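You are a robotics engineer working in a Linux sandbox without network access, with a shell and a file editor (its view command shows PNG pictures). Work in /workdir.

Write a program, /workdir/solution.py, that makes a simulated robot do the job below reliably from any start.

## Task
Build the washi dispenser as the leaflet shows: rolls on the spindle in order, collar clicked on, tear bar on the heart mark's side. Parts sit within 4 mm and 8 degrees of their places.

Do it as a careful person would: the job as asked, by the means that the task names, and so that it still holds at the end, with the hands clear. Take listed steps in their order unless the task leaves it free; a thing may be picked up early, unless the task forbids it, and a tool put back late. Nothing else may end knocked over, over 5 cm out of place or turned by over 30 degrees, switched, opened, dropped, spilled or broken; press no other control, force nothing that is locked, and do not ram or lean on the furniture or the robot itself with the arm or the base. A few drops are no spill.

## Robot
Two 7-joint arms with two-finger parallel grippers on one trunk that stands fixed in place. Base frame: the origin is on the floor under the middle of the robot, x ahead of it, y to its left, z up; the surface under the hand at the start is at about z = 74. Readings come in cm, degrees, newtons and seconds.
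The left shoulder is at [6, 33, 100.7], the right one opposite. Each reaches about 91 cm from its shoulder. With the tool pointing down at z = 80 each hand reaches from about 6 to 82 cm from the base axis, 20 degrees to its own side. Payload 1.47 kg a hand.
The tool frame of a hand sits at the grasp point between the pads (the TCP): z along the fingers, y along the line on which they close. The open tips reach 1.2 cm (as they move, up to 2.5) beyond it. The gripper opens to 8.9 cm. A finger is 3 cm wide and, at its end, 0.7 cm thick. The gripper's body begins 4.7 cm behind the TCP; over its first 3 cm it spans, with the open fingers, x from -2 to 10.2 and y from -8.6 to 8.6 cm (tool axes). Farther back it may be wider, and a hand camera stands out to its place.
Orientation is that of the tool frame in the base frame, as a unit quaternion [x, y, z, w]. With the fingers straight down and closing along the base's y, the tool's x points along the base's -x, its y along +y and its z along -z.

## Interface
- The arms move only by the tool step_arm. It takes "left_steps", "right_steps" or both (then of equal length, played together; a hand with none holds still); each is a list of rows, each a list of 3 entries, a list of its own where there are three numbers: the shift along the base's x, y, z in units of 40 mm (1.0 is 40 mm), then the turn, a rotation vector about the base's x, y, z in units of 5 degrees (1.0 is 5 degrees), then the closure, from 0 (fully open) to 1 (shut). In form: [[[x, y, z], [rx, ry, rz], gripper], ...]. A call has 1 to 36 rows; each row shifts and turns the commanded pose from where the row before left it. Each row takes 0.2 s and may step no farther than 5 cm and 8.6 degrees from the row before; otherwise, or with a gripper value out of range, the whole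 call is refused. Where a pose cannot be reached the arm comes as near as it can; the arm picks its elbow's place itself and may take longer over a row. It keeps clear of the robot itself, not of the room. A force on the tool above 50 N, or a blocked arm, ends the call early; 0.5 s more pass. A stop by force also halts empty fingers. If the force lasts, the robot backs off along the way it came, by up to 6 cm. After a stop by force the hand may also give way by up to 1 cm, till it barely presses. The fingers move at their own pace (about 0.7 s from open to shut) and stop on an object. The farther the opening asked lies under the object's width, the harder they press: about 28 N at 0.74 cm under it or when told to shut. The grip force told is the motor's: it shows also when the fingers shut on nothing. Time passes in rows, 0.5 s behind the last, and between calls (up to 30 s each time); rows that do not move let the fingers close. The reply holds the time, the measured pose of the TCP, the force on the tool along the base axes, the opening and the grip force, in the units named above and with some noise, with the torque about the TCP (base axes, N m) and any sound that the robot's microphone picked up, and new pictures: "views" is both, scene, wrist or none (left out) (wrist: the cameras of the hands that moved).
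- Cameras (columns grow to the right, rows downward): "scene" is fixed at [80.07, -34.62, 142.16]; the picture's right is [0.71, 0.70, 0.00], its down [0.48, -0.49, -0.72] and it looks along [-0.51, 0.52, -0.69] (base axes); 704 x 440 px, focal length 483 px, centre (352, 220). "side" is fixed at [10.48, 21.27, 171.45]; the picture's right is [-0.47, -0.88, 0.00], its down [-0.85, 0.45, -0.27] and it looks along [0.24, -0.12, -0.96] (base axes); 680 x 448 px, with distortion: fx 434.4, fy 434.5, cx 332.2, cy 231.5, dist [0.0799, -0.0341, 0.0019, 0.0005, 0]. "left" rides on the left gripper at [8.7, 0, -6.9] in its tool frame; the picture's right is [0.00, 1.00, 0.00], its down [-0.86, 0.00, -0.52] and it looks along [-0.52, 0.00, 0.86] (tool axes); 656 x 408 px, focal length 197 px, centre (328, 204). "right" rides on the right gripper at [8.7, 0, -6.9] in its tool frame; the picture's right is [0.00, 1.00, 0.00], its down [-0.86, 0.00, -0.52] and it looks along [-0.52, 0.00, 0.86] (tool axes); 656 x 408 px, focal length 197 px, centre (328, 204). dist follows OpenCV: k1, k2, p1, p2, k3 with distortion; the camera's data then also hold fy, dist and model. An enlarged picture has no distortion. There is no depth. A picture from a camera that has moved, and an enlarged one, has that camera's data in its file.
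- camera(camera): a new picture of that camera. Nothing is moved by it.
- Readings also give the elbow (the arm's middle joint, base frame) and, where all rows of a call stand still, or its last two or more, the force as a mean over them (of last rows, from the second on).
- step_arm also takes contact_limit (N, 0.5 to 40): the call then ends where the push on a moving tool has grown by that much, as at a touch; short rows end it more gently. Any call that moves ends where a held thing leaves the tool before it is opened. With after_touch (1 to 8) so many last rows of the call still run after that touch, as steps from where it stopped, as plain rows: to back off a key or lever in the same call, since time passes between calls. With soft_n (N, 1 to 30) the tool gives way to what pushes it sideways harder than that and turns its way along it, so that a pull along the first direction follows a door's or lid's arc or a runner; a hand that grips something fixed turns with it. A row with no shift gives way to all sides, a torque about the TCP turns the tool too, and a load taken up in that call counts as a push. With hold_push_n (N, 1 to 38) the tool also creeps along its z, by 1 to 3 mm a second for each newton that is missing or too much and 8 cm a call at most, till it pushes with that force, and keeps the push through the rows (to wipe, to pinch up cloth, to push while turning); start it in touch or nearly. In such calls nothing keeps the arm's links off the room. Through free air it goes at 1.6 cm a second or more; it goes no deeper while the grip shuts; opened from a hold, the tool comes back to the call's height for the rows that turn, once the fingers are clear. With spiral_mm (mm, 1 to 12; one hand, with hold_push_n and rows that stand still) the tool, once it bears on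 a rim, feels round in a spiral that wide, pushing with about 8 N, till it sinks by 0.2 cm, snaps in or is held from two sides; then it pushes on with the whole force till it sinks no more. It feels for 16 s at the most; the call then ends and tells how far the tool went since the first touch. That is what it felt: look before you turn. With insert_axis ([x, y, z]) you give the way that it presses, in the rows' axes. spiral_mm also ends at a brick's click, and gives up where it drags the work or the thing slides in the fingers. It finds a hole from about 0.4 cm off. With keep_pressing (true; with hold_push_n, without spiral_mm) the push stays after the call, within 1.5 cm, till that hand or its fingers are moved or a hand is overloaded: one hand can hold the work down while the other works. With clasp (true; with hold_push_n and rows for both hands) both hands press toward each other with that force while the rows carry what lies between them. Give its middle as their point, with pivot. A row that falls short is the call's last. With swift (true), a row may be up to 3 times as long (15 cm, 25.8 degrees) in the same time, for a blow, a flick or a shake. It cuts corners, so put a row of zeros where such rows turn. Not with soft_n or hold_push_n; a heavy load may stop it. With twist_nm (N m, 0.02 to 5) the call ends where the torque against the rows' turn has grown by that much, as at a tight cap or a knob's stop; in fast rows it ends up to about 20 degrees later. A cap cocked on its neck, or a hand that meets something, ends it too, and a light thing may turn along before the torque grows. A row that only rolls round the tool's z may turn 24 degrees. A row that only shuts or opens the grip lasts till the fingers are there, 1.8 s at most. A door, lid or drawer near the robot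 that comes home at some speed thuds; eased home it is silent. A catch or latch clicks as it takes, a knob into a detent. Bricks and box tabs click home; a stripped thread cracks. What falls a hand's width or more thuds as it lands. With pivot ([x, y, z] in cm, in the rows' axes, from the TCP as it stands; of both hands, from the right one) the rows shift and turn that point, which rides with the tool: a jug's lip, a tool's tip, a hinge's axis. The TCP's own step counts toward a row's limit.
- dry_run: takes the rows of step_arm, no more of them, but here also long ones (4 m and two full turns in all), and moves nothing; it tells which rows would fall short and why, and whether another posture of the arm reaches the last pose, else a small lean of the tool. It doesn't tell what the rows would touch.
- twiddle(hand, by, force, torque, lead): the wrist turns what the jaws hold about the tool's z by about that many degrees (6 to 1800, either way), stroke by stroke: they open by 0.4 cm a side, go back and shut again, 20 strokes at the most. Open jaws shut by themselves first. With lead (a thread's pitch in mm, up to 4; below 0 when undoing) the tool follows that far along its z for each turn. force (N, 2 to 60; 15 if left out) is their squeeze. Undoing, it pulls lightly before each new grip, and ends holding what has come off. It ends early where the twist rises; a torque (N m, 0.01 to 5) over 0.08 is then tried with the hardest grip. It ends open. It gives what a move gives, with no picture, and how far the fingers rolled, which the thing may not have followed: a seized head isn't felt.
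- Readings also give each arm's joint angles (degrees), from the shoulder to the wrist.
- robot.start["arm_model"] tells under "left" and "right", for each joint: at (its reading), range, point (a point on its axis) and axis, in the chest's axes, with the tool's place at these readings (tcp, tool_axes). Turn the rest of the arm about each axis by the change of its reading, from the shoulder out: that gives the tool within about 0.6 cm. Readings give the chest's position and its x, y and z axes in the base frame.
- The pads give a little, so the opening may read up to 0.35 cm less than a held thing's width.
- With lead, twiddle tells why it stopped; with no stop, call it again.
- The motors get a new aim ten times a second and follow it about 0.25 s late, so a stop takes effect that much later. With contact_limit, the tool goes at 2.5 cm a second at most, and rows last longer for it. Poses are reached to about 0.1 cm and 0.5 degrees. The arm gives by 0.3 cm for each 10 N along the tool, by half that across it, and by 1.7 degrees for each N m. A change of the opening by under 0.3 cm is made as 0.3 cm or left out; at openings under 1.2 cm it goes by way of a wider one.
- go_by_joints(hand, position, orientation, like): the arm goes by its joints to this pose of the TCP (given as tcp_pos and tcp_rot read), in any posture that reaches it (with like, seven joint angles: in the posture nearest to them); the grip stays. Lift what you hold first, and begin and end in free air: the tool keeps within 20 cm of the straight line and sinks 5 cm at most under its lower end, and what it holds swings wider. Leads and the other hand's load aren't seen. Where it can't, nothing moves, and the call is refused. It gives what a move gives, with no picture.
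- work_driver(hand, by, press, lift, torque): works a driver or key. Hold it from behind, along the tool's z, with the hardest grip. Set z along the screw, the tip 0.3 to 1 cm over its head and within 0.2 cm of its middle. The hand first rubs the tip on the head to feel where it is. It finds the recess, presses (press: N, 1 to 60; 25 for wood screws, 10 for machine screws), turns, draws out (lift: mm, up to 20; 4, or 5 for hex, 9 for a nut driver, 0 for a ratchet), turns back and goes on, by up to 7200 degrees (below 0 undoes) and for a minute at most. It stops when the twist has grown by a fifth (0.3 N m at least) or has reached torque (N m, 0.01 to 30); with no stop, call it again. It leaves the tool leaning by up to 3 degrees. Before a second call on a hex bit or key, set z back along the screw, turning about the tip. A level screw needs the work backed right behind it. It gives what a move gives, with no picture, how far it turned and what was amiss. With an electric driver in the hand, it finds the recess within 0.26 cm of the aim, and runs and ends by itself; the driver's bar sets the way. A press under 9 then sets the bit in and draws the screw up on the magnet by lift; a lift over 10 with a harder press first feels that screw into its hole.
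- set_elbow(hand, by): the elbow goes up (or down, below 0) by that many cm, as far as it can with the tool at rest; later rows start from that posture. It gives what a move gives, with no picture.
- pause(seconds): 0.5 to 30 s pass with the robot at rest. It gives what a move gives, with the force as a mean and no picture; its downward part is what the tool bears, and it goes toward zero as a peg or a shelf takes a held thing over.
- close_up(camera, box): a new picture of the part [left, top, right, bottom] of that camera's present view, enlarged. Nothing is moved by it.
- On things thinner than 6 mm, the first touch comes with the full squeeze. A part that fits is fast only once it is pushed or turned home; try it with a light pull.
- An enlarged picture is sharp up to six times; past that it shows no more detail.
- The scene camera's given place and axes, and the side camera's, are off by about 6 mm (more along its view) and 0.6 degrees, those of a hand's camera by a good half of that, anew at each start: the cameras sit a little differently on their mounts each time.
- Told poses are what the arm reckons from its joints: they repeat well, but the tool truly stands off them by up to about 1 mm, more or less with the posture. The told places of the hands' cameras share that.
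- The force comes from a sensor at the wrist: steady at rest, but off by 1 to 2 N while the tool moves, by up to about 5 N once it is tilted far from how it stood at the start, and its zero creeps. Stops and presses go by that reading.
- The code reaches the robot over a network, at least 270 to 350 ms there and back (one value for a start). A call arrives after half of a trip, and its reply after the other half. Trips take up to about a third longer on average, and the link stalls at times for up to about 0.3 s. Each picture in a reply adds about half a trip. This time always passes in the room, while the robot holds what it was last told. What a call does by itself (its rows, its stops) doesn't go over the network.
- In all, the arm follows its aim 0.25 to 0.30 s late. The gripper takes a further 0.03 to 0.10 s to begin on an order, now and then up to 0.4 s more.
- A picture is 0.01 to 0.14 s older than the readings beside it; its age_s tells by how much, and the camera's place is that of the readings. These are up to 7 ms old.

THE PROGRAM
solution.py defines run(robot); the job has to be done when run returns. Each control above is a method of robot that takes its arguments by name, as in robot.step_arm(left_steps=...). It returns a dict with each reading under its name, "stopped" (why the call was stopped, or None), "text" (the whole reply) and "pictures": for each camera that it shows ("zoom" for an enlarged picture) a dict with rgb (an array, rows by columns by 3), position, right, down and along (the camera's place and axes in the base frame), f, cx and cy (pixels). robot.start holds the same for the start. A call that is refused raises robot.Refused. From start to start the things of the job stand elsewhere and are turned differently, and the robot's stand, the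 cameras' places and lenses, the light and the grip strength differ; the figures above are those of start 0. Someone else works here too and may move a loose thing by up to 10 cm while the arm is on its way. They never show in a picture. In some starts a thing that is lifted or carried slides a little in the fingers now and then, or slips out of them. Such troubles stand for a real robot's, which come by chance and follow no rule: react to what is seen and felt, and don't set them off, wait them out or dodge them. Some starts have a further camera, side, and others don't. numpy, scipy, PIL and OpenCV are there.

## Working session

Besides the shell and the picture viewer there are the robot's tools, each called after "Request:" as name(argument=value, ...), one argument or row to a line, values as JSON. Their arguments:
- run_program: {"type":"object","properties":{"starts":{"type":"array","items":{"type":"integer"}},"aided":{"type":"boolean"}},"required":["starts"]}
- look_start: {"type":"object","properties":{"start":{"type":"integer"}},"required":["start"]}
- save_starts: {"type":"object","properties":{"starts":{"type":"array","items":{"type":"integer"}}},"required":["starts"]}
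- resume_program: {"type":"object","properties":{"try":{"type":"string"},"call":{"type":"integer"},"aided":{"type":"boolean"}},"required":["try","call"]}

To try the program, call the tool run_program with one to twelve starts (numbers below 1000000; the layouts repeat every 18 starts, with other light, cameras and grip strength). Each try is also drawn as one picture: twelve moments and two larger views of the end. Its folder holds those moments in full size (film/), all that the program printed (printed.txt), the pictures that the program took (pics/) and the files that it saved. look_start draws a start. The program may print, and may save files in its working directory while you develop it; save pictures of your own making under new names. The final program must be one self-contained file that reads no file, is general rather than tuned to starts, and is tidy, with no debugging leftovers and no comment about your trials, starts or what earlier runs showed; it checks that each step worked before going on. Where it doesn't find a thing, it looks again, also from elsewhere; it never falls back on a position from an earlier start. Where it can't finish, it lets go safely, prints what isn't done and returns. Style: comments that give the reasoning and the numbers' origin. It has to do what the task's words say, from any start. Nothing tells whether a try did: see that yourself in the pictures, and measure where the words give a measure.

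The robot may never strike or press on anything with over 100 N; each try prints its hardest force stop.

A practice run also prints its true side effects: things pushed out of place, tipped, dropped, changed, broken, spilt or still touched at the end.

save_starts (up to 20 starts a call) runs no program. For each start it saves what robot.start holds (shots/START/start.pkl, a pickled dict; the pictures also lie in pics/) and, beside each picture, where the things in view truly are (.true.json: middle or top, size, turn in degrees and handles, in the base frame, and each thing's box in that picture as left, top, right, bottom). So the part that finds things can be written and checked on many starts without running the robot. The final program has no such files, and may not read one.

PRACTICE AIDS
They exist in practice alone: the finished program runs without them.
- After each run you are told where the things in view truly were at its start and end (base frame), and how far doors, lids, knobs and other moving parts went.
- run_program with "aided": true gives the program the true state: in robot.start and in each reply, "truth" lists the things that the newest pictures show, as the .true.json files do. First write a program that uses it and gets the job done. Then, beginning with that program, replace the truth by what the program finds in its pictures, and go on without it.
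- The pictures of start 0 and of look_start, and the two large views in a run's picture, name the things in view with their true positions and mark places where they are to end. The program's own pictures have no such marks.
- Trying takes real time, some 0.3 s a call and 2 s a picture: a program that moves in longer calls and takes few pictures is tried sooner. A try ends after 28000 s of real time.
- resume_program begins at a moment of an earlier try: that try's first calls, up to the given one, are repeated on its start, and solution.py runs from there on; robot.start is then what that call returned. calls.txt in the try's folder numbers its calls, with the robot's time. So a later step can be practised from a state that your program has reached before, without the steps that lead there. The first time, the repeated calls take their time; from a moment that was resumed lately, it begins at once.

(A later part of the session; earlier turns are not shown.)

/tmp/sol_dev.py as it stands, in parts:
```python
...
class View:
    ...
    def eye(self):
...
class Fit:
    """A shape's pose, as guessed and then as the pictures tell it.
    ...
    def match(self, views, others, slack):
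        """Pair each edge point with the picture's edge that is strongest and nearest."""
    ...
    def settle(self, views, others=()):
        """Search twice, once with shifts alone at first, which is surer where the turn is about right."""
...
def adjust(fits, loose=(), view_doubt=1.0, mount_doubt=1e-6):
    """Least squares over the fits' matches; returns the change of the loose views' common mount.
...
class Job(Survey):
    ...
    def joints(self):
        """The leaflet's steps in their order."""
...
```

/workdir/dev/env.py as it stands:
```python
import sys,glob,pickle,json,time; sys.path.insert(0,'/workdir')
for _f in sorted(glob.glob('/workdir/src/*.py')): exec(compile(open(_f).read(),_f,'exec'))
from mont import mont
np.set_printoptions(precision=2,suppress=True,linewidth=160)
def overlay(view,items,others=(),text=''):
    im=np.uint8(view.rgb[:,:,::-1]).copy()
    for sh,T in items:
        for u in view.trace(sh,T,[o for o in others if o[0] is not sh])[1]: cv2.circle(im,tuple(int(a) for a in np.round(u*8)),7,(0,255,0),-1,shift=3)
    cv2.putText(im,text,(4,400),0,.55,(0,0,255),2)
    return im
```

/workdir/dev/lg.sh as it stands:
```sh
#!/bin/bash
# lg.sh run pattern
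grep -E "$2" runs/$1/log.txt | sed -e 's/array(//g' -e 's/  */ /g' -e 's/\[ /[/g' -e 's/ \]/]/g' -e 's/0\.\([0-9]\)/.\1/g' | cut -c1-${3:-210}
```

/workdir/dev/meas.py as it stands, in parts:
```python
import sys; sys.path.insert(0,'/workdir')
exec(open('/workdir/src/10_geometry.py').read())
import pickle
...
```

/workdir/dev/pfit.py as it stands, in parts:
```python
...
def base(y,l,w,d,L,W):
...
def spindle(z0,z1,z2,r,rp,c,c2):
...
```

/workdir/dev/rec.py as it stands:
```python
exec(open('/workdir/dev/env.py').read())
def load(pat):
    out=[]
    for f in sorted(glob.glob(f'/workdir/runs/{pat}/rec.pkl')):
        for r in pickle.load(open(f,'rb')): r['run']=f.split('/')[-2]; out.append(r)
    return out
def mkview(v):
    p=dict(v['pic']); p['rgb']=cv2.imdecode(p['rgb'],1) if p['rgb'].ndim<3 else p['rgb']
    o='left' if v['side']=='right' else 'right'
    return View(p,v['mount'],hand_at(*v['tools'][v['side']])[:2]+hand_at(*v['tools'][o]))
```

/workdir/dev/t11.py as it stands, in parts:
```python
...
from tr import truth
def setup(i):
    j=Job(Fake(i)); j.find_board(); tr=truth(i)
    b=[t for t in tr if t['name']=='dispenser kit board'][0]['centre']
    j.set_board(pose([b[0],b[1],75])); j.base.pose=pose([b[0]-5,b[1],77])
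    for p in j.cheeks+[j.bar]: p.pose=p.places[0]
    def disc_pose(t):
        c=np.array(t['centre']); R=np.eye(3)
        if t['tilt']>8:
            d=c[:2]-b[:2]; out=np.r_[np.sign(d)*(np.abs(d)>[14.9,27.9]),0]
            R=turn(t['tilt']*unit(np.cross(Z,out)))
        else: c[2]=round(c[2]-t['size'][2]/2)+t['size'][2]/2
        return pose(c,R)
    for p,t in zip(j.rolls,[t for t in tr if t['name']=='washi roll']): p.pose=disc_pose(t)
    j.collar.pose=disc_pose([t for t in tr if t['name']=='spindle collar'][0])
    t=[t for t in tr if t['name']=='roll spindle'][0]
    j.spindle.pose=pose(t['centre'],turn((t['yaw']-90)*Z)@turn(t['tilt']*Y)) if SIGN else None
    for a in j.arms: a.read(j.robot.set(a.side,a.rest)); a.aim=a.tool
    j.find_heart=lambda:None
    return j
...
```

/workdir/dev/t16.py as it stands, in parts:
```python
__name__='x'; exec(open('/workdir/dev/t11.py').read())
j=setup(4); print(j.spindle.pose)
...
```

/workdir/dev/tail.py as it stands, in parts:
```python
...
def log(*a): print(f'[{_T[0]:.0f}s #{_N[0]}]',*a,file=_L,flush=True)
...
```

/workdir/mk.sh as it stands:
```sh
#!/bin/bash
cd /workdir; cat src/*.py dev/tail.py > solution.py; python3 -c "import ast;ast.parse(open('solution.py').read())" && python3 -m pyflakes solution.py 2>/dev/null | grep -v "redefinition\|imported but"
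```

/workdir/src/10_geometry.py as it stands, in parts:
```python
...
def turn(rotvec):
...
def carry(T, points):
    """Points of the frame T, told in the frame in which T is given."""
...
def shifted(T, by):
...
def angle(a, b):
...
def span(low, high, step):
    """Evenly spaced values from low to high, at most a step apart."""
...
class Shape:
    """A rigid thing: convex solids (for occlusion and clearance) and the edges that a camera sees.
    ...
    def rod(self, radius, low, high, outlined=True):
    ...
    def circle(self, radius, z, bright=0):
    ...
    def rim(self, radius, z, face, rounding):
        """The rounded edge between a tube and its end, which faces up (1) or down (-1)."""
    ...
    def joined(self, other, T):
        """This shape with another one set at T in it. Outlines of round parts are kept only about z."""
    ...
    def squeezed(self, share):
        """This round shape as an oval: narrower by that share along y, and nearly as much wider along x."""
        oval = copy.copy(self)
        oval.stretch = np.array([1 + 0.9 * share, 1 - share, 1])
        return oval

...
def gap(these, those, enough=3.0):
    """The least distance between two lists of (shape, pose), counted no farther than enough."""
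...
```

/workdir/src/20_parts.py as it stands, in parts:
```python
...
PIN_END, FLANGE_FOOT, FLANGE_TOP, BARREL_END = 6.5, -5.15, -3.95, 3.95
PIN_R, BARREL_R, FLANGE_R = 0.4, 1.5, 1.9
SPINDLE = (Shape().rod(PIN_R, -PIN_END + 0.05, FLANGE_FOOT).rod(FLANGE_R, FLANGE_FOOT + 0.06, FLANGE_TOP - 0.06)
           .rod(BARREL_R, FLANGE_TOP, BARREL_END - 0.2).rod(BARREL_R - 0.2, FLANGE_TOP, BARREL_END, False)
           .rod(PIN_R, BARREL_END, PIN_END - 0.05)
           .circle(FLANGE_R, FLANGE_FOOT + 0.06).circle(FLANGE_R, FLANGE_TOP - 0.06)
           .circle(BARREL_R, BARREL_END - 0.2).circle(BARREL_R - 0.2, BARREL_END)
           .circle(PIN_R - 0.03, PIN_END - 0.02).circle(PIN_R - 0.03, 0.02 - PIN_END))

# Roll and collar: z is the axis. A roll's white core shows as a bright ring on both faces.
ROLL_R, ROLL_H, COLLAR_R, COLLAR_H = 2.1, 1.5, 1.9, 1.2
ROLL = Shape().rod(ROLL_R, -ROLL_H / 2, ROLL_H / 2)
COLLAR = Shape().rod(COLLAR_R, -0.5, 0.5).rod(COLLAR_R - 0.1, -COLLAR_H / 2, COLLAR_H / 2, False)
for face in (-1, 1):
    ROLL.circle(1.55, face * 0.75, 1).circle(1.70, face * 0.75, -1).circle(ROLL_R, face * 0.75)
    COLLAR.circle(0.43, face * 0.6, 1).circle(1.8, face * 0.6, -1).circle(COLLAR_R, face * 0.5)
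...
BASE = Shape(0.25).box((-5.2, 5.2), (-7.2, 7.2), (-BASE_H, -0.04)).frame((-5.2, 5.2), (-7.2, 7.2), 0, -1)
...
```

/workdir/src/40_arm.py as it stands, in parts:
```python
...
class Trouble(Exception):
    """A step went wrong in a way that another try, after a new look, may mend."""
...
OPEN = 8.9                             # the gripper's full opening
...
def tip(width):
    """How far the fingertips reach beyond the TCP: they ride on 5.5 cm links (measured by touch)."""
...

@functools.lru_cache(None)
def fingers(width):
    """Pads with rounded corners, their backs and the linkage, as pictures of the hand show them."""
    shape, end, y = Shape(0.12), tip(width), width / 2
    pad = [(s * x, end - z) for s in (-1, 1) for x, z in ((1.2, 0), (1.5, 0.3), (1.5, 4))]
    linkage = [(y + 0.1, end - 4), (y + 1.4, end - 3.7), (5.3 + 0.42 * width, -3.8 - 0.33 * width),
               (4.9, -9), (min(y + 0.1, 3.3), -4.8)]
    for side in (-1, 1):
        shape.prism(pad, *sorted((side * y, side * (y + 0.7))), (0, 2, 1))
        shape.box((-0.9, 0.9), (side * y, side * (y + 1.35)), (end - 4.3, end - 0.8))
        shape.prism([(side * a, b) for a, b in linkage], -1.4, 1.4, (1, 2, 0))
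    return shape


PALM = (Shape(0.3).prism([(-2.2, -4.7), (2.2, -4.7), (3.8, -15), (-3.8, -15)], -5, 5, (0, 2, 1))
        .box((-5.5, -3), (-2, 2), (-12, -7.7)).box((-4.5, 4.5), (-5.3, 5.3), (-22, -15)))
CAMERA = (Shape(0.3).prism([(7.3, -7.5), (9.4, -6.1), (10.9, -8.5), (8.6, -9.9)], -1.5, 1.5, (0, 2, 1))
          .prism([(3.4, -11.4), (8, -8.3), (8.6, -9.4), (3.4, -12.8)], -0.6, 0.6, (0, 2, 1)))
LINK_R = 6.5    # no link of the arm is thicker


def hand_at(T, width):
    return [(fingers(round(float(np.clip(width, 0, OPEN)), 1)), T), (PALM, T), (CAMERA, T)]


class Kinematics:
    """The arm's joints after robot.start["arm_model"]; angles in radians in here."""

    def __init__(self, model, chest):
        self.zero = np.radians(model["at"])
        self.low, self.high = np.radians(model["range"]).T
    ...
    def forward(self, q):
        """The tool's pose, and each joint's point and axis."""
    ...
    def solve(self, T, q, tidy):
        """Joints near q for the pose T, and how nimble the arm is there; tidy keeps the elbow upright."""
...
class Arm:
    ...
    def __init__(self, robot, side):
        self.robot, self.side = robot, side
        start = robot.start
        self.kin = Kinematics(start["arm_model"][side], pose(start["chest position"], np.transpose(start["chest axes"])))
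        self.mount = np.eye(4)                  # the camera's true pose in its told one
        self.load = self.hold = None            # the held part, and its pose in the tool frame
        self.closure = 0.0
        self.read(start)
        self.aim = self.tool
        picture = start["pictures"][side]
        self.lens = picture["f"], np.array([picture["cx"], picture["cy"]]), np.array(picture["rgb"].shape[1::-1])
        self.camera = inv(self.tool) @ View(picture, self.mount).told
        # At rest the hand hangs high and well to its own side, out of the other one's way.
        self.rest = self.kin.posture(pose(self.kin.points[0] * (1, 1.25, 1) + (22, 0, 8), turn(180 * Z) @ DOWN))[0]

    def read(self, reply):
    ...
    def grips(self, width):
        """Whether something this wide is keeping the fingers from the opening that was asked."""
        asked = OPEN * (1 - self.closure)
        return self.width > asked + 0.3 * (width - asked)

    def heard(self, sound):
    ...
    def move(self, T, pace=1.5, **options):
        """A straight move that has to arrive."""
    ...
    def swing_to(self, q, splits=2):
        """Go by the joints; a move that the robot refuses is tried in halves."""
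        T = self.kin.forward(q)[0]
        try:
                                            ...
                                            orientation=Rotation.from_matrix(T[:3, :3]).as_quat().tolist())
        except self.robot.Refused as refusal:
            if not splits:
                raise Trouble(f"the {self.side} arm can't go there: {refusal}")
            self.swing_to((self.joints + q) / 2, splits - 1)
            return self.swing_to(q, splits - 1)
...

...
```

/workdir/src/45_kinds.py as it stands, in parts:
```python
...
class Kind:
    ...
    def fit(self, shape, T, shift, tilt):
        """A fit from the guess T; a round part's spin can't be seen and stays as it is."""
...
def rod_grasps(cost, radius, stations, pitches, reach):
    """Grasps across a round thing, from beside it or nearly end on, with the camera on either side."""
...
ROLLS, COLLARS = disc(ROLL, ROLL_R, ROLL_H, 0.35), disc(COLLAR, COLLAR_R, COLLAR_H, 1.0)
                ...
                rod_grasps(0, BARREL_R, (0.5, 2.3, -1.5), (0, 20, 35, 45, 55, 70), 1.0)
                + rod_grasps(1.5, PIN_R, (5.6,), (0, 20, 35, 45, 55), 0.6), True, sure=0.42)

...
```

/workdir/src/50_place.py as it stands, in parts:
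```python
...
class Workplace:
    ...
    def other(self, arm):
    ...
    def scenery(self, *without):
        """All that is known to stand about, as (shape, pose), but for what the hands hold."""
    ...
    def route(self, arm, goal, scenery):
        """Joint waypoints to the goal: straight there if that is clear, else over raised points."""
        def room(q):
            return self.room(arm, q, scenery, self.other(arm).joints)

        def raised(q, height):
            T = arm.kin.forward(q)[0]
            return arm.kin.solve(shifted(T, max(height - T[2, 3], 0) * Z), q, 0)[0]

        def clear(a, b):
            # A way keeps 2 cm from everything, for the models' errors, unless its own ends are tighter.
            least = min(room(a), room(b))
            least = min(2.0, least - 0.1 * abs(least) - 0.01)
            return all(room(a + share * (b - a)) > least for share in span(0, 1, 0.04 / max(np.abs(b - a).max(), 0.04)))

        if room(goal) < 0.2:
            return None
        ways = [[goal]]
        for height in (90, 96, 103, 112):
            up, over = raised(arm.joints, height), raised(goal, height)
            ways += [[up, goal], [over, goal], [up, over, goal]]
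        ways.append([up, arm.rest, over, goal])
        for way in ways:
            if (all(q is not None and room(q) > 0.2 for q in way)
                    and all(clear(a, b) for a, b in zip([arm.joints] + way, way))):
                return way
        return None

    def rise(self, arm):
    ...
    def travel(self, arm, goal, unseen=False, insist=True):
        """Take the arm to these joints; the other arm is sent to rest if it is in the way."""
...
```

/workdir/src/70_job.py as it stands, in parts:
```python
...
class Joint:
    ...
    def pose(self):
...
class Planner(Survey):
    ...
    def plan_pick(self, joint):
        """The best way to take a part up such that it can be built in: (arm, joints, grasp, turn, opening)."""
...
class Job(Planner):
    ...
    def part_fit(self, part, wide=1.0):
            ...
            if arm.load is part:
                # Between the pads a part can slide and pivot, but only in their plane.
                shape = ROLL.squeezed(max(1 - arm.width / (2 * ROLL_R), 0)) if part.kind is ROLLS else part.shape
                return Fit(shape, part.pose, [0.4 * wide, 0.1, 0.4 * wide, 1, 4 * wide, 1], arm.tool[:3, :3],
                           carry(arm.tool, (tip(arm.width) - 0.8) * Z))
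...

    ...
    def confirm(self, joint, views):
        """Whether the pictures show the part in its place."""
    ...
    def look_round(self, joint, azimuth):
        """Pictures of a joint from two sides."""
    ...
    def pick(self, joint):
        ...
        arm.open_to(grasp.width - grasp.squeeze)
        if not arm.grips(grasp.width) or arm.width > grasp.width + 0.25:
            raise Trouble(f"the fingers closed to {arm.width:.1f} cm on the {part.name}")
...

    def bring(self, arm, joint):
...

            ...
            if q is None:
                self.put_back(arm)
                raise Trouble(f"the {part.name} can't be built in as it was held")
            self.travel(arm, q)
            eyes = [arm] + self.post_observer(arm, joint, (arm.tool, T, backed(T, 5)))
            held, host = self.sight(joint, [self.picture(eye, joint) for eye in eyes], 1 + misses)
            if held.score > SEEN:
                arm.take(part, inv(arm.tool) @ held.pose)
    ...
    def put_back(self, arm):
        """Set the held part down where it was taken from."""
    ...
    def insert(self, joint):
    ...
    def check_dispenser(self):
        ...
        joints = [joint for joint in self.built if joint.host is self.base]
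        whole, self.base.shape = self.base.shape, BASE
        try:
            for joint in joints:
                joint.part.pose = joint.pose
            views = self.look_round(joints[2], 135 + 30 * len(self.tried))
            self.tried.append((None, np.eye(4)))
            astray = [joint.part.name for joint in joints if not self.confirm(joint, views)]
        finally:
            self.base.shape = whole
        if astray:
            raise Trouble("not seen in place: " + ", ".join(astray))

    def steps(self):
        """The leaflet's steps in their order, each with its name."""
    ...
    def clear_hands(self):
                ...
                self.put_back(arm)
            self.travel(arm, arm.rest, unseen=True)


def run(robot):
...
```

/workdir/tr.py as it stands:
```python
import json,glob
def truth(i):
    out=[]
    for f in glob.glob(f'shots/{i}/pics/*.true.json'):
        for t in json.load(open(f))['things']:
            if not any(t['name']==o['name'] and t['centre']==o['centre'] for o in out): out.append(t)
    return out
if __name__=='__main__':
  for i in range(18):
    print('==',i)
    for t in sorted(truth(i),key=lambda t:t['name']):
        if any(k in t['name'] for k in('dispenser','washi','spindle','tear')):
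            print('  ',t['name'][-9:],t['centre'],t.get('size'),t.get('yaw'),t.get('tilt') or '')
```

```bash
cd /workdir; cat > dev/t18.py <<'E'
exec(open('/workdir/dev/rec.py').read())
R=load('013*')
held=[(mkview(r['views'][0]),r) for r in R if r['what']=='sight' and r['held'] and 'roll' in r['name']]
free=[(mkview(r['view']),r) for r in R if r['what']=='examine' and 'roll' in r['name'] and r['score']>.6 and r['n']>50 and '202' not in r['run']]
print(len(held),len(free))
def mk(p,soft):
    s=Shape().rod(p['R'],-p['h']+p['c'],p['h']-p['c'])
    for f in(-1,1):
        s.circle(p['r1'],f*p['h'],1).circle(p['r2'],f*p['h'],-1)
        s.rim(p['R'],f*p['h'],f,p['c']) if soft else s.circle(p['R']-p['c']*.3,f*(p['h']-p['c']*.3))
    return s
def fh(s,p,v,r,ch=None):
    T,w=r['views'][0]['tools'][r['views'][0]['side']]
    s=copy.copy(s); sh=max(1-w/4.2,0); s.stretch=np.array([1+p['ax']*10*sh,1-p['ay']*10*sh,1])
    f=Fit(s,r['guess'],[.4,.1,.4,1,4,1],T[:3,:3],carry(T,(tip(w)-.8)*Z))
    if ch is None: return f.settle([v])
    f.change=ch
    for sl in(1.8,1.3): f.match([v],(),sl); adjust([f])
    f.match([v],(),1.3); return f
def ff(s,v,r):
    f=ROLLS.fit(s,r['pose'],.3,3)
    for sl in(2.5,1.8,1.3): f.match([v],(),sl); adjust([f])
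    f.match([v],(),1.3); return f
for soft in(1,):
  p=dict(R=2.1,h=.75,c=.06,r1=1.55,r2=1.7,ax=.05,ay=.05)
  ch=[fh(mk(p,soft),p,v,r).change for v,r in held]
  def ev(p):
    s=mk(p,soft); return np.mean([fh(s,p,v,r,c).score for (v,r),c in zip(held,ch)]),np.mean([ff(s,v,r).score for v,r in free])
  best=ev(p); print(best)
  for it in range(2):
    for k in list(p)[1:]:
      for d in(.015,-.015):
        while True:
            q={**p,k:p[k]+d}
            if q['c']<0.01: break
            e=ev(q)
            if sum(e)<=sum(best)+.001: break
            p,best=q,e
    print({k:round(v,3) for k,v in p.items()},best,flush=True)
    ch=[fh(mk(p,soft),p,v,r).change for v,r in held]
  for (v,r),c in zip(held,ch): print(r['run'][-3:],r['name'][:4],r['views'][0]['tools'][r['views'][0]['side']][1],c,round(fh(mk(p,soft),p,v,r,c).score,2))
E
time python3 dev/t18.py
```

```text
28 34
(np.float64(0.7038479466691644), np.float64(0.8322105726334208))
{'R': 2.1, 'h': 0.765, 'c': 0.03, 'r1': 1.55, 'r2': 1.7, 'ax': 0.005, 'ay': 0.035} (np.float64(0.7244307216784501), np.float64(0.8603554228993257))
{'R': 2.1, 'h': 0.765, 'c': 0.015, 'r1': 1.55, 'r2': 1.7, 'ax': 0.005, 'ay': 0.035} (np.float64(0.7268843338787695), np.float64(0.861928024025278))
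t13 pink 4.04 [-0.08 -0.09  0.12  0.08 -0.47 -0.08] 0.64
t13 teal 3.96 [-0.03  0.15  0.18 -0.18 -1.7   0.17] 0.75
t13 oran 4.04 [-0.06  0.12  0.11 -0.33 -0.58 -0.01] 0.69
t13 purp 4.0 [ 0.07  0.1   0.11 -0.09 -0.26  0.01] 0.69
t13 blac 3.96 [ 0.03  0.07  0.05 -0.87 -0.71 -0.1 ] 0.74
t13 blac 4.08 [-0.19  0.03 -0.02 -0.13  6.39 -0.  ] 0.71
t13 blac 4.08 [-0.19 -0.06  0.17 -0.16 -1.64 -0.01] 0.68
200 pink 4.05 [0.02 0.01 0.02 0.73 0.05 0.23] 0.67
200 teal 4.08 [-0.05  0.08  0.08 -0.51 -0.78 -0.03] 0.68
200 oran 4.0 [ 0.05 -0.01 -0.02  0.27 -0.56  0.07] 0.84
200 oran 4.0 [-0.18 -0.04  0.22  0.35 -5.58  0.03] 0.81
200 purp 4.05 [-0.13  0.02  0.03  0.06 -0.76 -0.  ] 0.75
200 blac 4.0 [ 0.04  0.   -0.02 -0.05 -0.47 -0.01] 0.79
201 pink 4.07 [ 0.12  0.01  0.09  1.17 -0.29 -0.38] 0.74
201 teal 4.07 [-0.19 -0.04  0.06 -0.21 -0.49  0.  ] 0.78
201 oran 4.07 [-0.05  0.13 -0.01 -0.15 -0.71  0.03] 0.74
201 purp 4.03 [-0.16 -0.05  0.09 -0.03 -0.63 -0.01] 0.78
201 blac 4.12 [-0.14 -0.05  0.02 -2.32 -3.16 -0.88] 0.71
203 pink 4.05 [-0.05  0.06  0.03 -0.15 -0.36  0.01] 0.64
203 teal 4.07 [-0.05  0.12 -0.    0.11 -0.46 -0.01] 0.73
203 oran 4.07 [-0.12 -0.    0.04 -0.13 -0.37 -0.02] 0.77
203 purp 4.05 [-0.04  0.09  0.16 -0.39 -0.39 -0.01] 0.65
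203 blac 4.07 [-0.06  0.02  0.06  0.07 -0.71 -0.01] 0.8
204 pink 4.07 [-0.03  0.01  0.09 -0.4  -0.72 -0.02] 0.64
204 teal 4.0 [ 0.01  0.08 -0.04 -0.19 -0.21 -0.  ] 0.73
204 oran 4.0 [ 0.1   0.08 -0.01  0.06  0.15 -0.01] 0.73
204 purp 4.05 [-0.17 -0.12 -0.01 -0.14 -0.58 -0.03] 0.7
204 blac 4.05 [-0.02  0.06  0.09 -0.18 -0.37 -0.01] 0.79
real	0m27.819s
user	0m40.334s
sys	0m1.807s
```

```bash
cd /workdir; cat > dev/t19.py <<'E'
s=open('/workdir/dev/t17.py').read(); exec(s[:s.index('best=ev(p)')])
for q in (dict(fc=.12,bc=.3,pc=.1),dict(fc=.16,bc=.35,pc=.12),dict(fc=.1,bc=.3,pc=.1,be=3.9,ff=-5.1),dict(fc=.1,bc=.3,pc=.1,be=3.9,ff=-5.1,ft=-3.9)): print(q,ev({**p,**q}))
s=open('/workdir/dev/t18.py').read(); exec(s[:s.index('for soft in')])
for ax,ay in((0,0),(0,.035),(0,.06),(.03,.06),(.02,.02)):
    p=dict(R=2.1,h=.76,c=.02,r1=1.55,r2=1.7,ax=ax,ay=ay); F=[fh(mk(p,1),p,v,r) for v,r in held]
    print(ax,ay,np.mean([f.score for f in F]),np.median([f.change for f in F],0),np.std([f.change for f in F],0))
E
python3 dev/t19.py
```

```text
38
{'fc': 0.12, 'bc': 0.3, 'pc': 0.1} 0.616781327626987
{'fc': 0.16, 'bc': 0.35, 'pc': 0.12} 0.6205851253382786
{'fc': 0.1, 'bc': 0.3, 'pc': 0.1, 'be': 3.9, 'ff': -5.1} 0.6223352294408772
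{'fc': 0.1, 'bc': 0.3, 'pc': 0.1, 'be': 3.9, 'ff': -5.1, 'ft': -3.9} 0.6199735905952762
28 34
0 0 0.6940662877202406 [-0.13  0.02  0.13 -0.11 -1.18  0.  ] [0.09 0.07 0.08 0.53 1.88 0.17]
0 0.035 0.7226837848547355 [-0.04  0.02  0.04 -0.12 -0.56 -0.01] [0.09 0.07 0.07 0.56 1.73 0.19]
0 0.06 0.7213191333744439 [ 0.01  0.02 -0.01 -0.14 -0.29 -0.01] [0.09 0.07 0.07 0.56 1.7  0.19]
0.03 0.06 0.7123646713473776 [-0.02  0.02  0.01 -0.15  0.1  -0.02] [0.09 0.07 0.07 0.55 1.62 0.21]
0.02 0.02 0.7245251819279445 [-0.08  0.02  0.08 -0.12 -0.46 -0.  ] [0.09 0.07 0.07 0.56 1.73 0.19]
```

```bash
cd /workdir; dev/lg.sh 013_start200 "STEP|TROUBLE|PLAN|swing|LOWER|TEXT" 170 | awk -F'[[s]' '$2>330 && $2<520' | cut -c1-190 | head -60; echo; dev/lg.sh 013_start203 "STEP|TROUBLE|PLAN|swing|LOWER|TEXT|sight" 250 | awk -F'[[s]' '$2>50 && $2<135'
```

```text
[333s #178] STEP black roll
[333s #178] PLAN black roll right [32. 27. 1. 106. 5. 40. -30.] w 4.2 G [0. 0. 1.93] [0. 0. -1.] open 6.0 1.0s
[337s #179] swing right [59.24 -8.54 96.] [24. 24. 2. 86. -1. 71. -50.] dq .2
[338s #180] swing right [55.21 -.17 83.81] [30. 27. 4. 106. 4. 40. -29.] dq 3.0
[351s #187] swing right [59.2 -8.48 93.18] [26. 24. -1. 92. 1. 64. -36.] dq 1.5
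[353s #188] swing left [55.87 1.14 101.01] [14. 4. -0. 113. 38. 55. 94.] dq .4
[365s #195] LOWER black roll True height .0 off [.06 .01 .05]
[371s #200] STEP collar
[371s #200] PLAN collar right [30. 24. 0. 106. -2. 52. 16.] w 3.8 G [0. 0. 2.12] [0. 0. -1.] open 5.6 1.3s
[378s #201] swing left [27.96 41.2 108.67] [-19. -48. -1. 136. -1. 92. -19.] dq 1.1
[378s #201] TROUBLE there is no clear way for the right arm
[381s #202] swing right [48.57 -7.35 108.51] [29. -5. 1. 106. 3. 68. -16.] dq 1.0
[381s #206] PLAN collar right [30. 23. -0. 108. -2. 50. 16.] w 3.8 G [0. 0. 2.12] [0. 0. -1.] open 5.6 .7s
[386s #207] swing right [53.33 -6.41 89.94] [30. 18. 0. 104. -2. 58. 16.] dq .3
[387s #208] swing right [53.39 -6.39 83.75] [30. 24. 0. 108. -2. 50. 17.] dq .4
[399s #215] swing left [27.97 41.2 108.68] [-19. -48. -1. 136. -1. 92. -19.] dq 1.1
[399s #215] TROUBLE there is no clear way for the right arm
[406s #218] swing right [27.98 -41.24 108.71] [-19. -47. -1. 135. -1. 92. -20.] dq .9
[409s #219] swing left [48.74 -2.34 108.37] [34. 6. 6. 94. 1. 69. -6.] dq 5.5
[414s #223] swing left [28.04 41.24 108.71] [-19. -47. -1. 135. -1. 92. -20.] dq .8
[417s #224] swing right [59.24 -8.52 93.81] [24. 24. 1. 90. -1. 66. -5.] dq 1.1
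[422s #225] swing left [57.16 2.89 98.78] [21. 11. 2. 108. 38. 48. 100.] dq .7
[433s #230] LOWER collar True height .0 off [.09 .03 .04]
[439s #235] STEP click_collar
[442s #236] swing right [59.25 -8.45 93.81] [23. 24. 2. 90. -0. 66. -5.] dq 1.6
[451s #240] TEXT step_arm ['heard: snap']
[456s #242] STEP find_heart
[460s #243] swing left [28.01 41.19 108.68] [-19. -48. -1. 135. -0. 92. -19.] dq 1.0
[462s #244] swing right [33.81 2.12 94.7] [58. 2. 4. 119. -24. 68. -62.] dq 3.8
[462s #245] STEP first cheek
[462s #245] PLAN first cheek left [22. 1. -0. 133. -0. 47. -67.] w .6 G [0. 0. 4.69] [0. 0. -1.] open 2.4 .1s
[467s #247] swing left [46.18 16.47 87.36] [19. 1. 4. 132. -1. 47. -67.] dq 3.8
[477s #253] TROUBLE there is no clear way for the right arm
[481s #255] swing left [28.03 41.25 108.73] [-19. -48. -1. 135. -1. 92. -19.] dq 1.1
[483s #256] swing right [48.58 -7.41 108.41] [30. -5. -0. 107. 3. 68. -16.] dq .1
[487s #259] swing right [28.04 -41.23 108.71] [-19. -48. -1. 135. -1. 92. -20.] dq 1.0
[490s #260] swing left [44.18 -8.47 85.1] [47. 25. 1. 103. -1. 52. 48.] dq .8
[495s #261] swing right [49.99 -18.49 89.3] [1. 14. 4. 114. 31. 70. 49.] dq 3.3
[498s #264] swing left [44.31 -8.52 86.28] [45. 26. 2. 99. 2. 58. 45.] dq 1.6
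[500s #265] swing right [5.06 -18.57 89.33] [1. 14. 4. 114. 31. 70. 49.] dq 3.3
[508s #270] LOWER first cheek True height .0 off [.01 -0. .04]
[515s #275] STEP second cheek
[515s #275] PLAN second cheek left [26. -9. -0. 144. -0. 46. -64.] w .6 G [0. 0. 4.69] [0. 0. -1.] open 2.4 .1s

[52s #23] swing right [27.93 -41.32 108.65] [-19. -48. -1. 136. -1. 92. -20.] dq 1.2
[55s #24] swing left [39.27 2.42 108.39] [43. -14. -1. 116. 0. 68. -3.] dq .6
[57s #26] swing left [38.74 2.5 108.34] [43. -15. -0. 116. 0. 68. -2.] dq .3
[57s #42] STEP spindle
[57s #42] PLAN spindle left [10. 7. 0. 132. 31. 57. 78.] w 3.0 G [1.74 -0. -1.5] [-.94 0. -.34] open 3.8 2.4s
[79s #43] swing left [42.91 17.42 83.82] [12. 7. -1. 132. 31. 57. 78.] dq 1.5
[91s #50] swing left [41.57 15.14 9.02] [14. -1. 0. 131. 27. 64. 87.] dq .2
[94s #52] swing left [52.28 7.16 83.32] [31. 13. 1. 138. 23. 0. 43.] dq 1.7
[97s #53] swing left [47.82 -2.5 9.05] [50. 27. 1. 146. 23. -63. -4.] dq .8
[97s #53] swing left [47.82 -2.5 9.05] [50. 27. 1. 146. 23. -63. -4.] dq .8
[98s #54] swing left [47.79 -2.56 83.73] [49. 41. 1. 141. 20. -72. -0.] dq 1.0
[102s #55] swing right [47.27 -14.89 93.23] [12. -8. 1. 138. 46. 46. 81.] dq 1.2
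[102s #57] sight spindle 2 .52 623 [-.08 .03 .12 -.08 -.25 -.19] | host .63 196 [-.01 -.18 -.15 .08 .03 -.63] | obs [[.06, -.2 , .2])] 
[108s #60] LOWER spindle False height .0 off [-.04 -.02 1.65]
[112s #62] swing left [47.68 -2.53 103.05] [53. 2. 2. 146. 36. -43. -20.] dq .7
[115s #65] swing left [52.07 .23 94.71] [48. 5. -4. 138. 38. -12. -39.] dq 7.3
[115s #66] TROUBLE the left arm can't go there: it found no way there; nothing moved
[119s #69] swing left [53.51 8.98 99.4] [30. -8. -3. 138. 29. 14. -35.] dq .6
[120s #70] swing left [5.36 2.44 103.38] [14. -21. -2. 137. 19. 40. -30.] dq .2
[120s #70] swing left [5.36 2.44 103.38] [14. -21. -2. 137. 19. 40. -30.] dq .2
[122s #71] swing left [27.96 41.2 108.67] [-19. -48. -1. 136. -1. 92. -20.] dq 1.0
[122s #71] swing left [27.96 41.2 108.67] [-19. -48. -1. 136. -1. 92. -20.] dq 1.0
[125s #72] swing right [37.79 .02 108.37] [46. -10. 4. 111. -8. 72. 52.] dq 4.1
```

```bash
cd /workdir; cat > dev/lg.sh <<'E'
#!/bin/bash
# lg.sh run pattern
grep -E "$2" runs/$1/log.txt | sed -E -e 's/array\(//g' -e 's/ +/ /g' -e 's/\[ /[/g' -e 's/ \]/]/g' -e 's/([^0-9])0\.([0-9])/\1.\2/g' | cut -c1-${3:-210}
E
for r in runs/013*; do grep -h " open " $r/log.txt | grep -v PLAN | awk '{print $5,$7,$8}' | grep -v "^8.9" | awk '{printf "%s>%s/%s  ",$1,$2,$3}'; echo; done; python3 - <<'E'
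import pickle
s=pickle.load(open('/workdir/shots/4/start.pkl','rb')); print(s.keys())
E
```

```text
2.0>3.0/24.3  3.76>3.76/0.1  3.85>4.04/7.0  5.0>5.04/0.0  3.85>3.96/5.5  4.84>4.84/0.1  3.85>4.04/4.9  4.96>5.0/0.0  3.85>4.0/5.7  4.92>4.88/0.0  3.85>3.96/5.3  4.88>4.84/0.1  2.8>3.8/24.2  4.52>4.56/0.0  1.7>1.68/0.0  -0.4>0.6/27.6  1.4>1.4/0.1  -0.4>0.6/27.5  1.4>1.4/0.0  3.2>4.16/24.6  4.96>4.96/0.0  -0.7>0.28/24.9  1.3>1.28/0.2  
2.0>2.95/23.7  3.75>3.75/0.1  3.85>4.05/3.9  4.95>4.92/0.0  3.85>4.08/4.2  4.95>4.92/0.0  3.85>3.95/2.7  4.75>4.75/0.1  3.85>4.0/2.6  4.85>4.85/0.1  3.85>4.05/5.0  4.95>4.92/0.1  3.85>4.0/2.6  4.85>4.85/0.1  2.8>3.75/23.5  4.53>4.55/0.0  1.7>1.73/0.0  -0.4>0.6/27.3  1.4>1.4/0.0  -0.4>0.6/27.2  1.4>1.4/0.0  3.2>4.15/24.5  4.95>5.0/0.0  -0.7>0.28/25.0  1.3>1.27/0.0  
2.0>3.0/24.9  3.8>3.76/0.1  3.85>4.07/4.0  5.0>5.04/0.1  3.85>4.07/4.7  4.96>4.91/0.0  3.85>4.07/4.3  5.0>4.96/0.1  3.85>4.03/4.9  5.0>5.04/0.1  3.85>4.12/4.6  5.04>5.04/0.2  2.8>3.76/23.9  4.56>4.56/0.1  1.7>1.72/0.0  -0.4>0.61/27.0  1.41>1.41/0.1  -0.4>0.61/27.6  1.41>1.41/0.1  3.2>4.16/25.0  4.96>5.0/0.0  -0.7>0.27/24.6  1.3>1.28/0.1  

2.0>3.0/25.7  3.75>3.77/0.0  3.85>4.05/4.2  4.92>4.89/0.0  3.85>4.07/4.9  5.0>5.04/0.1  3.85>4.07/5.0  5.0>5.04/0.0  3.85>4.05/3.7  4.92>4.89/0.1  3.85>4.07/4.5  5.0>5.04/0.0  2.8>3.77/24.6  4.57>4.56/0.0  1.7>1.72/0.0  -0.4>0.6/26.6  1.4>1.4/0.1  -0.4>0.6/27.6  1.4>1.4/0.2  3.2>4.16/25.1  4.96>5.0/0.2  -0.7>0.28/25.2  1.3>1.27/0.1  
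2.0>3.0/24.6  3.8>3.79/0.0  3.85>4.07/4.8  5.0>4.96/0.2  3.85>4.0/3.2  4.87>4.84/0.1  3.85>4.05/4.9  4.92>4.89/0.1  3.85>4.05/4.1  4.96>4.91/0.1  3.85>4.05/3.3  4.92>4.89/0.1  2.8>3.79/24.8  4.59>4.56/0.2  1.7>1.68/0.0  -0.4>0.6/27.3  1.4>1.4/0.0  -0.4>0.6/27.9  1.4>1.4/0.0  3.2>4.16/25.6  4.96>4.96/0.1  -0.7>0.28/24.9  1.3>1.27/0.0  
dict_keys(['stopped', 'text', 'time', 'left_tcp_pos', 'left_tcp_rot', 'left_ft_force', 'left_ft_torque', 'left_gripper_width', 'left_gripper_force', 'left_joint angles', 'left_elbow', 'right_tcp_pos', 'right_tcp_rot', 'right_ft_force', 'right_ft_torque', 'right_gripper_width', 'right_gripper_force', 'right_joint angles', 'right_elbow', 'chest position', 'chest axes', 'pictures', 'arm_model'])
```

```bash
cd /workdir; python3 - <<'E'
def sub(p,*pairs):
    s=open(p).read()
    for a,b in zip(pairs[::2],pairs[1::2]):
        assert s.count(a)==1,(p,a,s.count(a)); s=s.replace(a,b)
    open(p,'w').write(s)
open('dev/sub.py','w').write('''def sub(p,*pairs):
    p='/workdir/'+p; s=open(p).read()
    for a,b in zip(pairs[::2],pairs[1::2]):
        assert s.count(a)==1,(p,a,s.count(a)); s=s.replace(a,b)
    open(p,'w').write(s)
''')
sub('src/10_geometry.py','''        """This round shape as an oval: narrower by that share along y, and nearly as much wider along x."""
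        oval = copy.copy(self)
        oval.stretch = np.array([1 + 0.9 * share, 1 - share, 1])''','''        """This round shape as an oval that is narrower by that share along y."""
        oval = copy.copy(self)
        oval.stretch = np.array([1, 1 - share, 1])''')
sub('src/20_parts.py','''SPINDLE = (Shape().rod(PIN_R, -PIN_END + 0.05, FLANGE_FOOT).rod(FLANGE_R, FLANGE_FOOT + 0.06, FLANGE_TOP - 0.06)
           .rod(BARREL_R, FLANGE_TOP, BARREL_END - 0.2).rod(BARREL_R - 0.2, FLANGE_TOP, BARREL_END, False)
           .rod(PIN_R, BARREL_END, PIN_END - 0.05)
           .circle(FLANGE_R, FLANGE_FOOT + 0.06).circle(FLANGE_R, FLANGE_TOP - 0.06)
           .circle(BARREL_R, BARREL_END - 0.2).circle(BARREL_R - 0.2, BARREL_END)
           .circle(PIN_R - 0.03, PIN_END - 0.02).circle(PIN_R - 0.03, 0.02 - PIN_END))
''','''SPINDLE = (Shape().rod(PIN_R, 0.1 - PIN_END, FLANGE_FOOT).rod(FLANGE_R, FLANGE_FOOT + 0.14, FLANGE_TOP - 0.14)
           .rod(BARREL_R, FLANGE_TOP, BARREL_END - 0.33).rod(PIN_R, BARREL_END - 0.33, PIN_END - 0.1)
           .rim(PIN_R, -PIN_END, -1, 0.1).rim(FLANGE_R, FLANGE_FOOT, -1, 0.14).rim(FLANGE_R, FLANGE_TOP, 1, 0.14)
           .rim(BARREL_R, BARREL_END, 1, 0.33).rim(PIN_R, PIN_END, 1, 0.1))
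''','''ROLL = Shape().rod(ROLL_R, -ROLL_H / 2, ROLL_H / 2)''','''ROLL = Shape().rod(ROLL_R, -ROLL_H / 2, ROLL_H / 2)''',
'''    ROLL.circle(1.55, face * 0.75, 1).circle(1.70, face * 0.75, -1).circle(ROLL_R, face * 0.75)''',
'''    ROLL.circle(1.55, face * 0.76, 1).circle(1.70, face * 0.76, -1).rim(ROLL_R, face * 0.76, face, 0.02)''')
sub('src/70_job.py','''                # Between the pads a part can slide and pivot, but only in their plane.
                shape = ROLL.squeezed(max(1 - arm.width / (2 * ROLL_R), 0)) if part.kind is ROLLS else part.shape
''','''                # A roll takes up about half of what the fingers close beyond its width, the pads the rest.
                shape = ROLL.squeezed(0.5 - arm.width / (4 * ROLL_R)) if part.kind is ROLLS else part.shape
                # Between the pads a part can slide and pivot, but only in their plane.
''',
'''        if not arm.grips(grasp.width) or arm.width > grasp.width + 0.25:''','''        if not arm.grips(grasp.width):''',
'''        whole, self.base.shape = self.base.shape, BASE
        try:
            for joint in joints:
                joint.part.pose = joint.pose
            views = self.look_round(joints[2], 135 + 30 * len(self.tried))
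            self.tried.append((None, np.eye(4)))
            astray = [joint.part.name for joint in joints if not self.confirm(joint, views)]
        finally:
            self.base.shape = whole
        if astray:''','''        whole, place, astray = self.base.shape, self.base.pose, []
        joints[2].part.pose = joints[2].pose
        views = self.look_round(joints[2], 135 + 30 * len(self.tried))
        self.tried.append((None, np.eye(4)))
        joints[2].part.pose = None
        for joint in joints:
            # Each part is measured against all the rest.
            self.base.shape = functools.reduce(lambda shape, other: shape.joined(other.part.shape, other.place),
                                               [other for other in joints if other is not joint], BASE)
            joint.part.pose = joint.pose
            if not self.confirm(joint, [copy.copy(view) for view in views]):
                astray.append(joint.part.name)
            joint.part.pose, self.base.shape, self.base.pose = None, whole, place
        if astray:''',
'''            self.travel(arm, arm.rest, unseen=True)

''','''            self.travel(arm, arm.rest, unseen=True)

''')
sub('src/40_arm.py','''        """Whether something this wide is keeping the fingers from the opening that was asked."""
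        asked = OPEN * (1 - self.closure)
        return self.width > asked + 0.3 * (width - asked)
''','''        """Whether the fingers press on something this wide. Their pads give by up to 0.35 cm."""
        return self.reply[self.side + "_gripper_force"] > 1 and max(width - 0.45, width / 2) < self.width < width + 0.25
''','''        """Go by the joints; a move that the robot refuses is tried in halves."""''','''        """Go by the joints; a move that the robot refuses is tried in halves, and at last as a straight one."""''',
'''        except self.robot.Refused as refusal:
            if not splits:
                raise Trouble(f"the {self.side} arm can't go there: {refusal}")
''','''        except self.robot.Refused:
            if not splits:
                return self.move(T, 1)
''','''        self.aim = self.tool
        picture = start''','''        self.aim, self.home = self.tool, self.joints
        picture = start''')
sub('src/50_place.py','''        def room(q):
            return self.room(arm, q, scenery, self.other(arm).joints)

        def raised(q, height):
            T = arm.kin.forward(q)[0]
            return arm.kin.solve(shifted(T, max(height - T[2, 3], 0) * Z), q, 0)[0]

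        def clear(a, b):
            # A way keeps 2 cm from everything, for the models' errors, unless its own ends are tighter.
            least = min(room(a), room(b))
            least = min(2.0, least - 0.1 * abs(least) - 0.01)
            return all(room(a + share * (b - a)) > least for share in span(0, 1, 0.04 / max(np.abs(b - a).max(), 0.04)))

        if room(goal) < 0.2:
            return None
        ways = [[goal]]
        for height in (90, 96, 103, 112):
            up, over = raised(arm.joints, height), raised(goal, height)
            ways += [[up, goal], [over, goal], [up, over, goal]]
        ways.append([up, arm.rest, over, goal])
        for way in ways:
            if (all(q is not None and room(q) > 0.2 for q in way)
                    and all(clear(a, b) for a, b in zip([arm.joints] + way, way))):
                return way
        return None
''','''        @functools.lru_cache(None)
        def room(*q):
            return self.room(arm, np.array(q), scenery, self.other(arm).joints)

        def raised(q, height, aside=0 * X):
            T = arm.kin.forward(q)[0]
            return arm.kin.solve(shifted(T, max(height - T[2, 3], 0) * Z + aside), q, 0)[0]

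        def clear(a, b, margin):
            ends = min(room(*a), room(*b))
            least = min(margin, ends - 0.1 * abs(ends) - 0.01)
            return all(room(*q) > least for q in np.linspace(a, b, 2 + int(np.abs(b - a).max() / 0.04)))

        if room(*goal) < 0.2:
            return None
        ways = [[goal]]
        for height in (90, 96, 103, 112):
            up, over = raised(arm.joints, height), raised(goal, height)
            ways += [[up, goal], [over, goal], [up, over, goal]]
        ways.append([up, arm.rest, over, goal])
        for azimuth in range(0, 360, 45):
            aside = raised(arm.joints, arm.tool[2, 3] + 5, 12 * turn(azimuth * Z) @ X)
            ways += [[aside, goal], [aside, over, goal]]
        # A way keeps 2 cm from everything, for the models' errors, unless its ends are tighter or none does.
        for margin, way in itertools.product((2.0, 1.0, 0.4), ways):
            if (all(q is not None and room(*q) > 0.2 for q in way)
                    and all(clear(a, b, margin) for a, b in zip([arm.joints] + way, way))):
                return way
        return None
''')
sub('src/45_kinds.py','''rod_grasps(1.5, PIN_R, (5.6,), (0, 20, 35, 45, 55), 0.6), True, sure=0.42)''','''rod_grasps(1.5, PIN_R, (5.6, 6.0), (0, 20, 35, 45, 55, 70), 0.6), True, sure=0.45)''')
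sub('dev/t11.py',"t['yaw']-90","t['yaw']+90")
E
grep -H "examine spindle 0.[4-9]" runs/008*/log.txt runs/013*/log.txt | awk -F: '!s[$1]++' | cut -c1-140; python3 -c "
from tr import truth
for i in range(18): print(i,[(t['centre'],t['yaw'],t['tilt']) for t in truth(i) if t['name']=='roll spindle'])"; python3 dev/t16.py
```

```text
runs/013_start13/log.txt:[49s #41] examine spindle 0.47 363 [ 36.11 -28.8   76.32] [-0.92 -0.39 -0.05] d [0.19 2.28]
runs/013_start200/log.txt:[51s #39] examine spindle 0.59 370 [48.6   9.33 76.93] [-0.36 -0.93  0.05] d [0.53 5.99]
runs/013_start201/log.txt:[53s #39] examine spindle 0.54 374 [ 69.79 -24.69  80.28] [-0.01  0.02  1.  ] d [0.23 1.22]
runs/013_start202/log.txt:[53s #47] examine spindle 0.55 365 [41.15  5.45 76.36] [-0.07  0.99 -0.07] d [0.17 1.66]
runs/013_start203/log.txt:[57s #42] examine spindle 0.65 352 [40.93 16.67 76.45] [ 0.06  1.   -0.07] d [0.13 1.52]
runs/013_start204/log.txt:[52s #40] examine spindle 0.51 384 [57.2  -3.89 76.38] [-0.99  0.1  -0.04] d [0.18 0.9 ]
0 [([47.1, 18.9, 76.7], -54.0, 93)]
1 [([76.7, -17.4, 75.6], -140.0, 93)]
2 [([48.7, 9.2, 77.2], 141.0, 87)]
3 [([69.8, -24.9, 80.5], -163.0, 0)]
4 [([41.2, 5.3, 76.7], 6.0, 93)]
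5 [([41.1, 16.5, 76.7], 175.0, 93)]
6 [([57.1, -3.9, 76.5], -96.0, 90)]
7 [([44.1, -3.5, 76.7], -41.0, 93)]
8 [([58.8, 26.8, 75.6], 8.0, 93)]
9 [([56.0, 15.4, 76.7], -105.0, 93)]
10 [([45.8, -18.4, 76.7], 173.0, 93)]
11 [([45.3, 20.2, 76.7], 87.0, 93)]
12 [([52.0, 26.6, 76.7], -166.0, 93)]
13 [([36.3, -28.6, 76.7], -68.0, 93)]
14 [([42.6, -11.8, 76.7], 47.0, 93)]
15 [([58.9, 4.7, 76.7], 55.0, 93)]
16 [([28.6, -22.7, 80.5], -100.0, 0)]
17 [([59.3, 32.8, 76.7], -123.0, 93)]
[[ 0.01 -0.99 -0.1  41.2 ]
 [-0.05 -0.1   0.99  5.3 ]
 [-1.    0.   -0.05 76.7 ]
 [ 0.    0.    0.    1.  ]]
true [41.2  5.3 76.7] [-0.1   0.99 -0.05]
0.8 [ 2.02 -0.    6.77] 45 (np.float64(-0.07), 'first cheek') [(np.float64(1.3), np.float64(0.7), np.float64(1.2)), (inf, False, np.float64(1.1))]
0.8 [2.14 0.   6.36] 55 (np.float64(0.41), 'board') [(np.float64(1.3), np.float64(2.1), np.float64(1.2)), (inf, False, np.float64(1.2))]
0.8 [ 2.14 -0.    6.36] 55 (np.float64(0.41), 'board') [(np.float64(1.3), np.float64(2.1), np.float64(1.2)), (inf, False, np.float64(1.1))]
0.8 [ 2.02 -0.    7.17] 45 (np.float64(-0.01), 'first cheek') [(np.float64(1.6), np.float64(0.4), np.float64(1.2)), (inf, False, np.float64(1.1))]
0.8 [2.14 0.   6.76] 55 (np.float64(0.39), 'board') [(np.float64(1.2), np.float64(1.8), np.float64(1.2)), (inf, False, np.float64(1.2))]
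0.8 [ 2.14 -0.    6.76] 55 (np.float64(0.39), 'board') [(np.float64(1.2), np.float64(1.8), np.float64(1.2)), (inf, False, np.float64(1.1))]
0.8 [2.16 0.   6.15] 70 (np.float64(0.11), 'base') [(np.float64(1.2), 3.0, np.float64(1.2)), (inf, False, np.float64(1.2))]
0.8 [ 2.16 -0.    6.15] 70 (np.float64(0.11), 'base') [(np.float64(1.2), 3.0, np.float64(1.2)), (inf, False, np.float64(1.2))]
meas [41.18  5.42 76.73] [-0.07  1.   -0.07]
0.8 [2.02 0.   6.77] 45 (np.float64(-0.15), 'first cheek') [(np.float64(1.4), np.float64(0.0), np.float64(1.2)), (inf, False, np.float64(1.1))]
0.8 [ 2.02 -0.    6.77] 45 (np.float64(0.1), 'first cheek') [(np.float64(1.2), np.float64(0.5), np.float64(1.2)), (inf, False, np.float64(1.1))]
0.8 [2.14 0.   6.36] 55 (np.float64(0.32), 'board') [(np.float64(1.2), np.float64(1.7), np.float64(1.2)), (inf, False, np.float64(1.2))]
0.8 [ 2.14 -0.    6.36] 55 (np.float64(0.32), 'board') [(np.float64(1.2), np.float64(1.7), np.float64(1.2)), (inf, False, np.float64(1.1))]
0.8 [ 2.02 -0.    7.17] 45 (np.float64(0.03), 'first cheek') [(np.float64(1.2), np.float64(0.3), np.float64(1.2)), (inf, False, np.float64(1.1))]
0.8 [2.14 0.   6.76] 55 (np.float64(0.29), 'board') [(np.float64(1.2), np.float64(1.4), np.float64(1.2)), (inf, False, np.float64(1.2))]
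0.8 [ 2.14 -0.    6.76] 55 (np.float64(0.29), 'board') [(np.float64(1.2), np.float64(1.4), np.float64(1.2)), (inf, False, np.float64(1.1))]
0.8 [2.16 0.   6.15] 70 (np.float64(0.24), 'base') [(np.float64(1.2), 3.0, np.float64(1.2)), (inf, False, np.float64(1.2))]
0.8 [ 2.16 -0.    6.15] 70 (np.float64(0.24), 'base') [(np.float64(1.2), 3.0, np.float64(1.2)), (inf, False, np.float64(1.2))]grep: runs/008*/log.txt: No such file or directory
```

```bash
cd /workdir; python3 - <<'E'
import sys; sys.path.insert(0,'dev'); from sub import sub
sub('src/70_job.py','''                self.put_back(arm)
            self.travel(arm, arm.rest, unseen=True)
''','''                self.put_back(arm)
        for arm in self.arms:
            self.travel(arm, arm.rest, unseen=True)
        for arm in self.arms:
            self.travel(arm, arm.home, unseen=True)
''')
sub('dev/t11.py','def setup(i):','def setup(i,sg=1):',"t['yaw']+90","t['yaw']+90*sg")
E
cat > dev/t20.py <<'E'
__name__='x'; exec(open('/workdir/dev/t11.py').read())
for i in range(18):
  for sg in(1,-1):
    j=setup(i,sg); joint=j.steps()[1][1].args[0]; t=time.time()
    try:
        arm,q,g,S,op=j.plan_pick(joint); T=j.spindle.pose@S@g.tool
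        print(i,sg,arm.side[0],g.width,round(angle(g.tool[:3,2],-Z)),'tilt',round(angle(T[:3,2],-Z)),round(gap(hand_at(T,op),j.scenery(j.spindle)),2),f'{time.time()-t:.0f}s',end=' | ')
    except Trouble as x: print(i,sg,x,end=' | ')
  print(flush=True)
E
python3 dev/t20.py; ./mk.sh
```

```text
0 1 l 3.0 55 tilt 38 0.82 4s | 0 -1 l 3.0 45 tilt 48 0.78 5s | 
1 1 there is no way to take the spindle | 1 -1 r 3.0 45 tilt 48 0.62 5s | 
2 1 l 3.0 55 tilt 32 0.47 5s | 2 -1 l 0.8 45 tilt 44 0.87 5s | 
3 1 r 3.0 35 tilt 35 3.0 19s | 3 -1 r 3.0 35 tilt 35 3.0 18s | 
4 1 l 0.8 55 tilt 41 0.29 3s | 4 -1 r 0.8 55 tilt 41 0.28 6s | 
5 1 l 3.0 45 tilt 48 0.69 3s | 5 -1 l 0.8 55 tilt 38 0.7 3s | 
6 1 r 0.8 70 tilt 25 0.61 2s | 6 -1 r 3.0 70 tilt 20 0.39 7s | 
7 1 l 3.0 45 tilt 48 0.69 7s | 7 -1 l 3.0 55 tilt 38 0.5 4s | 
8 1 there is no way to take the spindle | 8 -1 l 0.8 55 tilt 41 0.31 5s | 
9 1 l 3.0 70 tilt 23 0.74 3s | 9 -1 r 3.0 55 tilt 38 0.85 5s | 
10 1 r 3.0 45 tilt 48 0.78 7s | 10 -1 r 3.0 55 tilt 38 0.82 8s | 
11 1 r 3.0 70 tilt 23 0.63 3s | 11 -1 l 3.0 55 tilt 38 0.63 3s | 
12 1 l 3.0 45 tilt 48 0.78 8s | 12 -1 l 3.0 55 tilt 38 0.92 3s | 
13 1 r 3.0 55 tilt 38 0.74 3s | 13 -1 r 3.0 70 tilt 27 0.16 3s | 
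14 1 r 3.0 45 tilt 48 0.78 7s | 14 -1 r 3.0 55 tilt 38 0.82 4s | 
15 1 r 3.0 55 tilt 38 0.92 4s | 15 -1 r 3.0 70 tilt 23 0.83 3s | 
16 1 r 3.0 45 tilt 45 3.0 22s | 16 -1 r 3.0 45 tilt 45 3.0 22s | 
17 1 l 3.0 70 tilt 23 0.37 2s | 17 -1 l 0.8 45 tilt 50 0.66 4s | 
```

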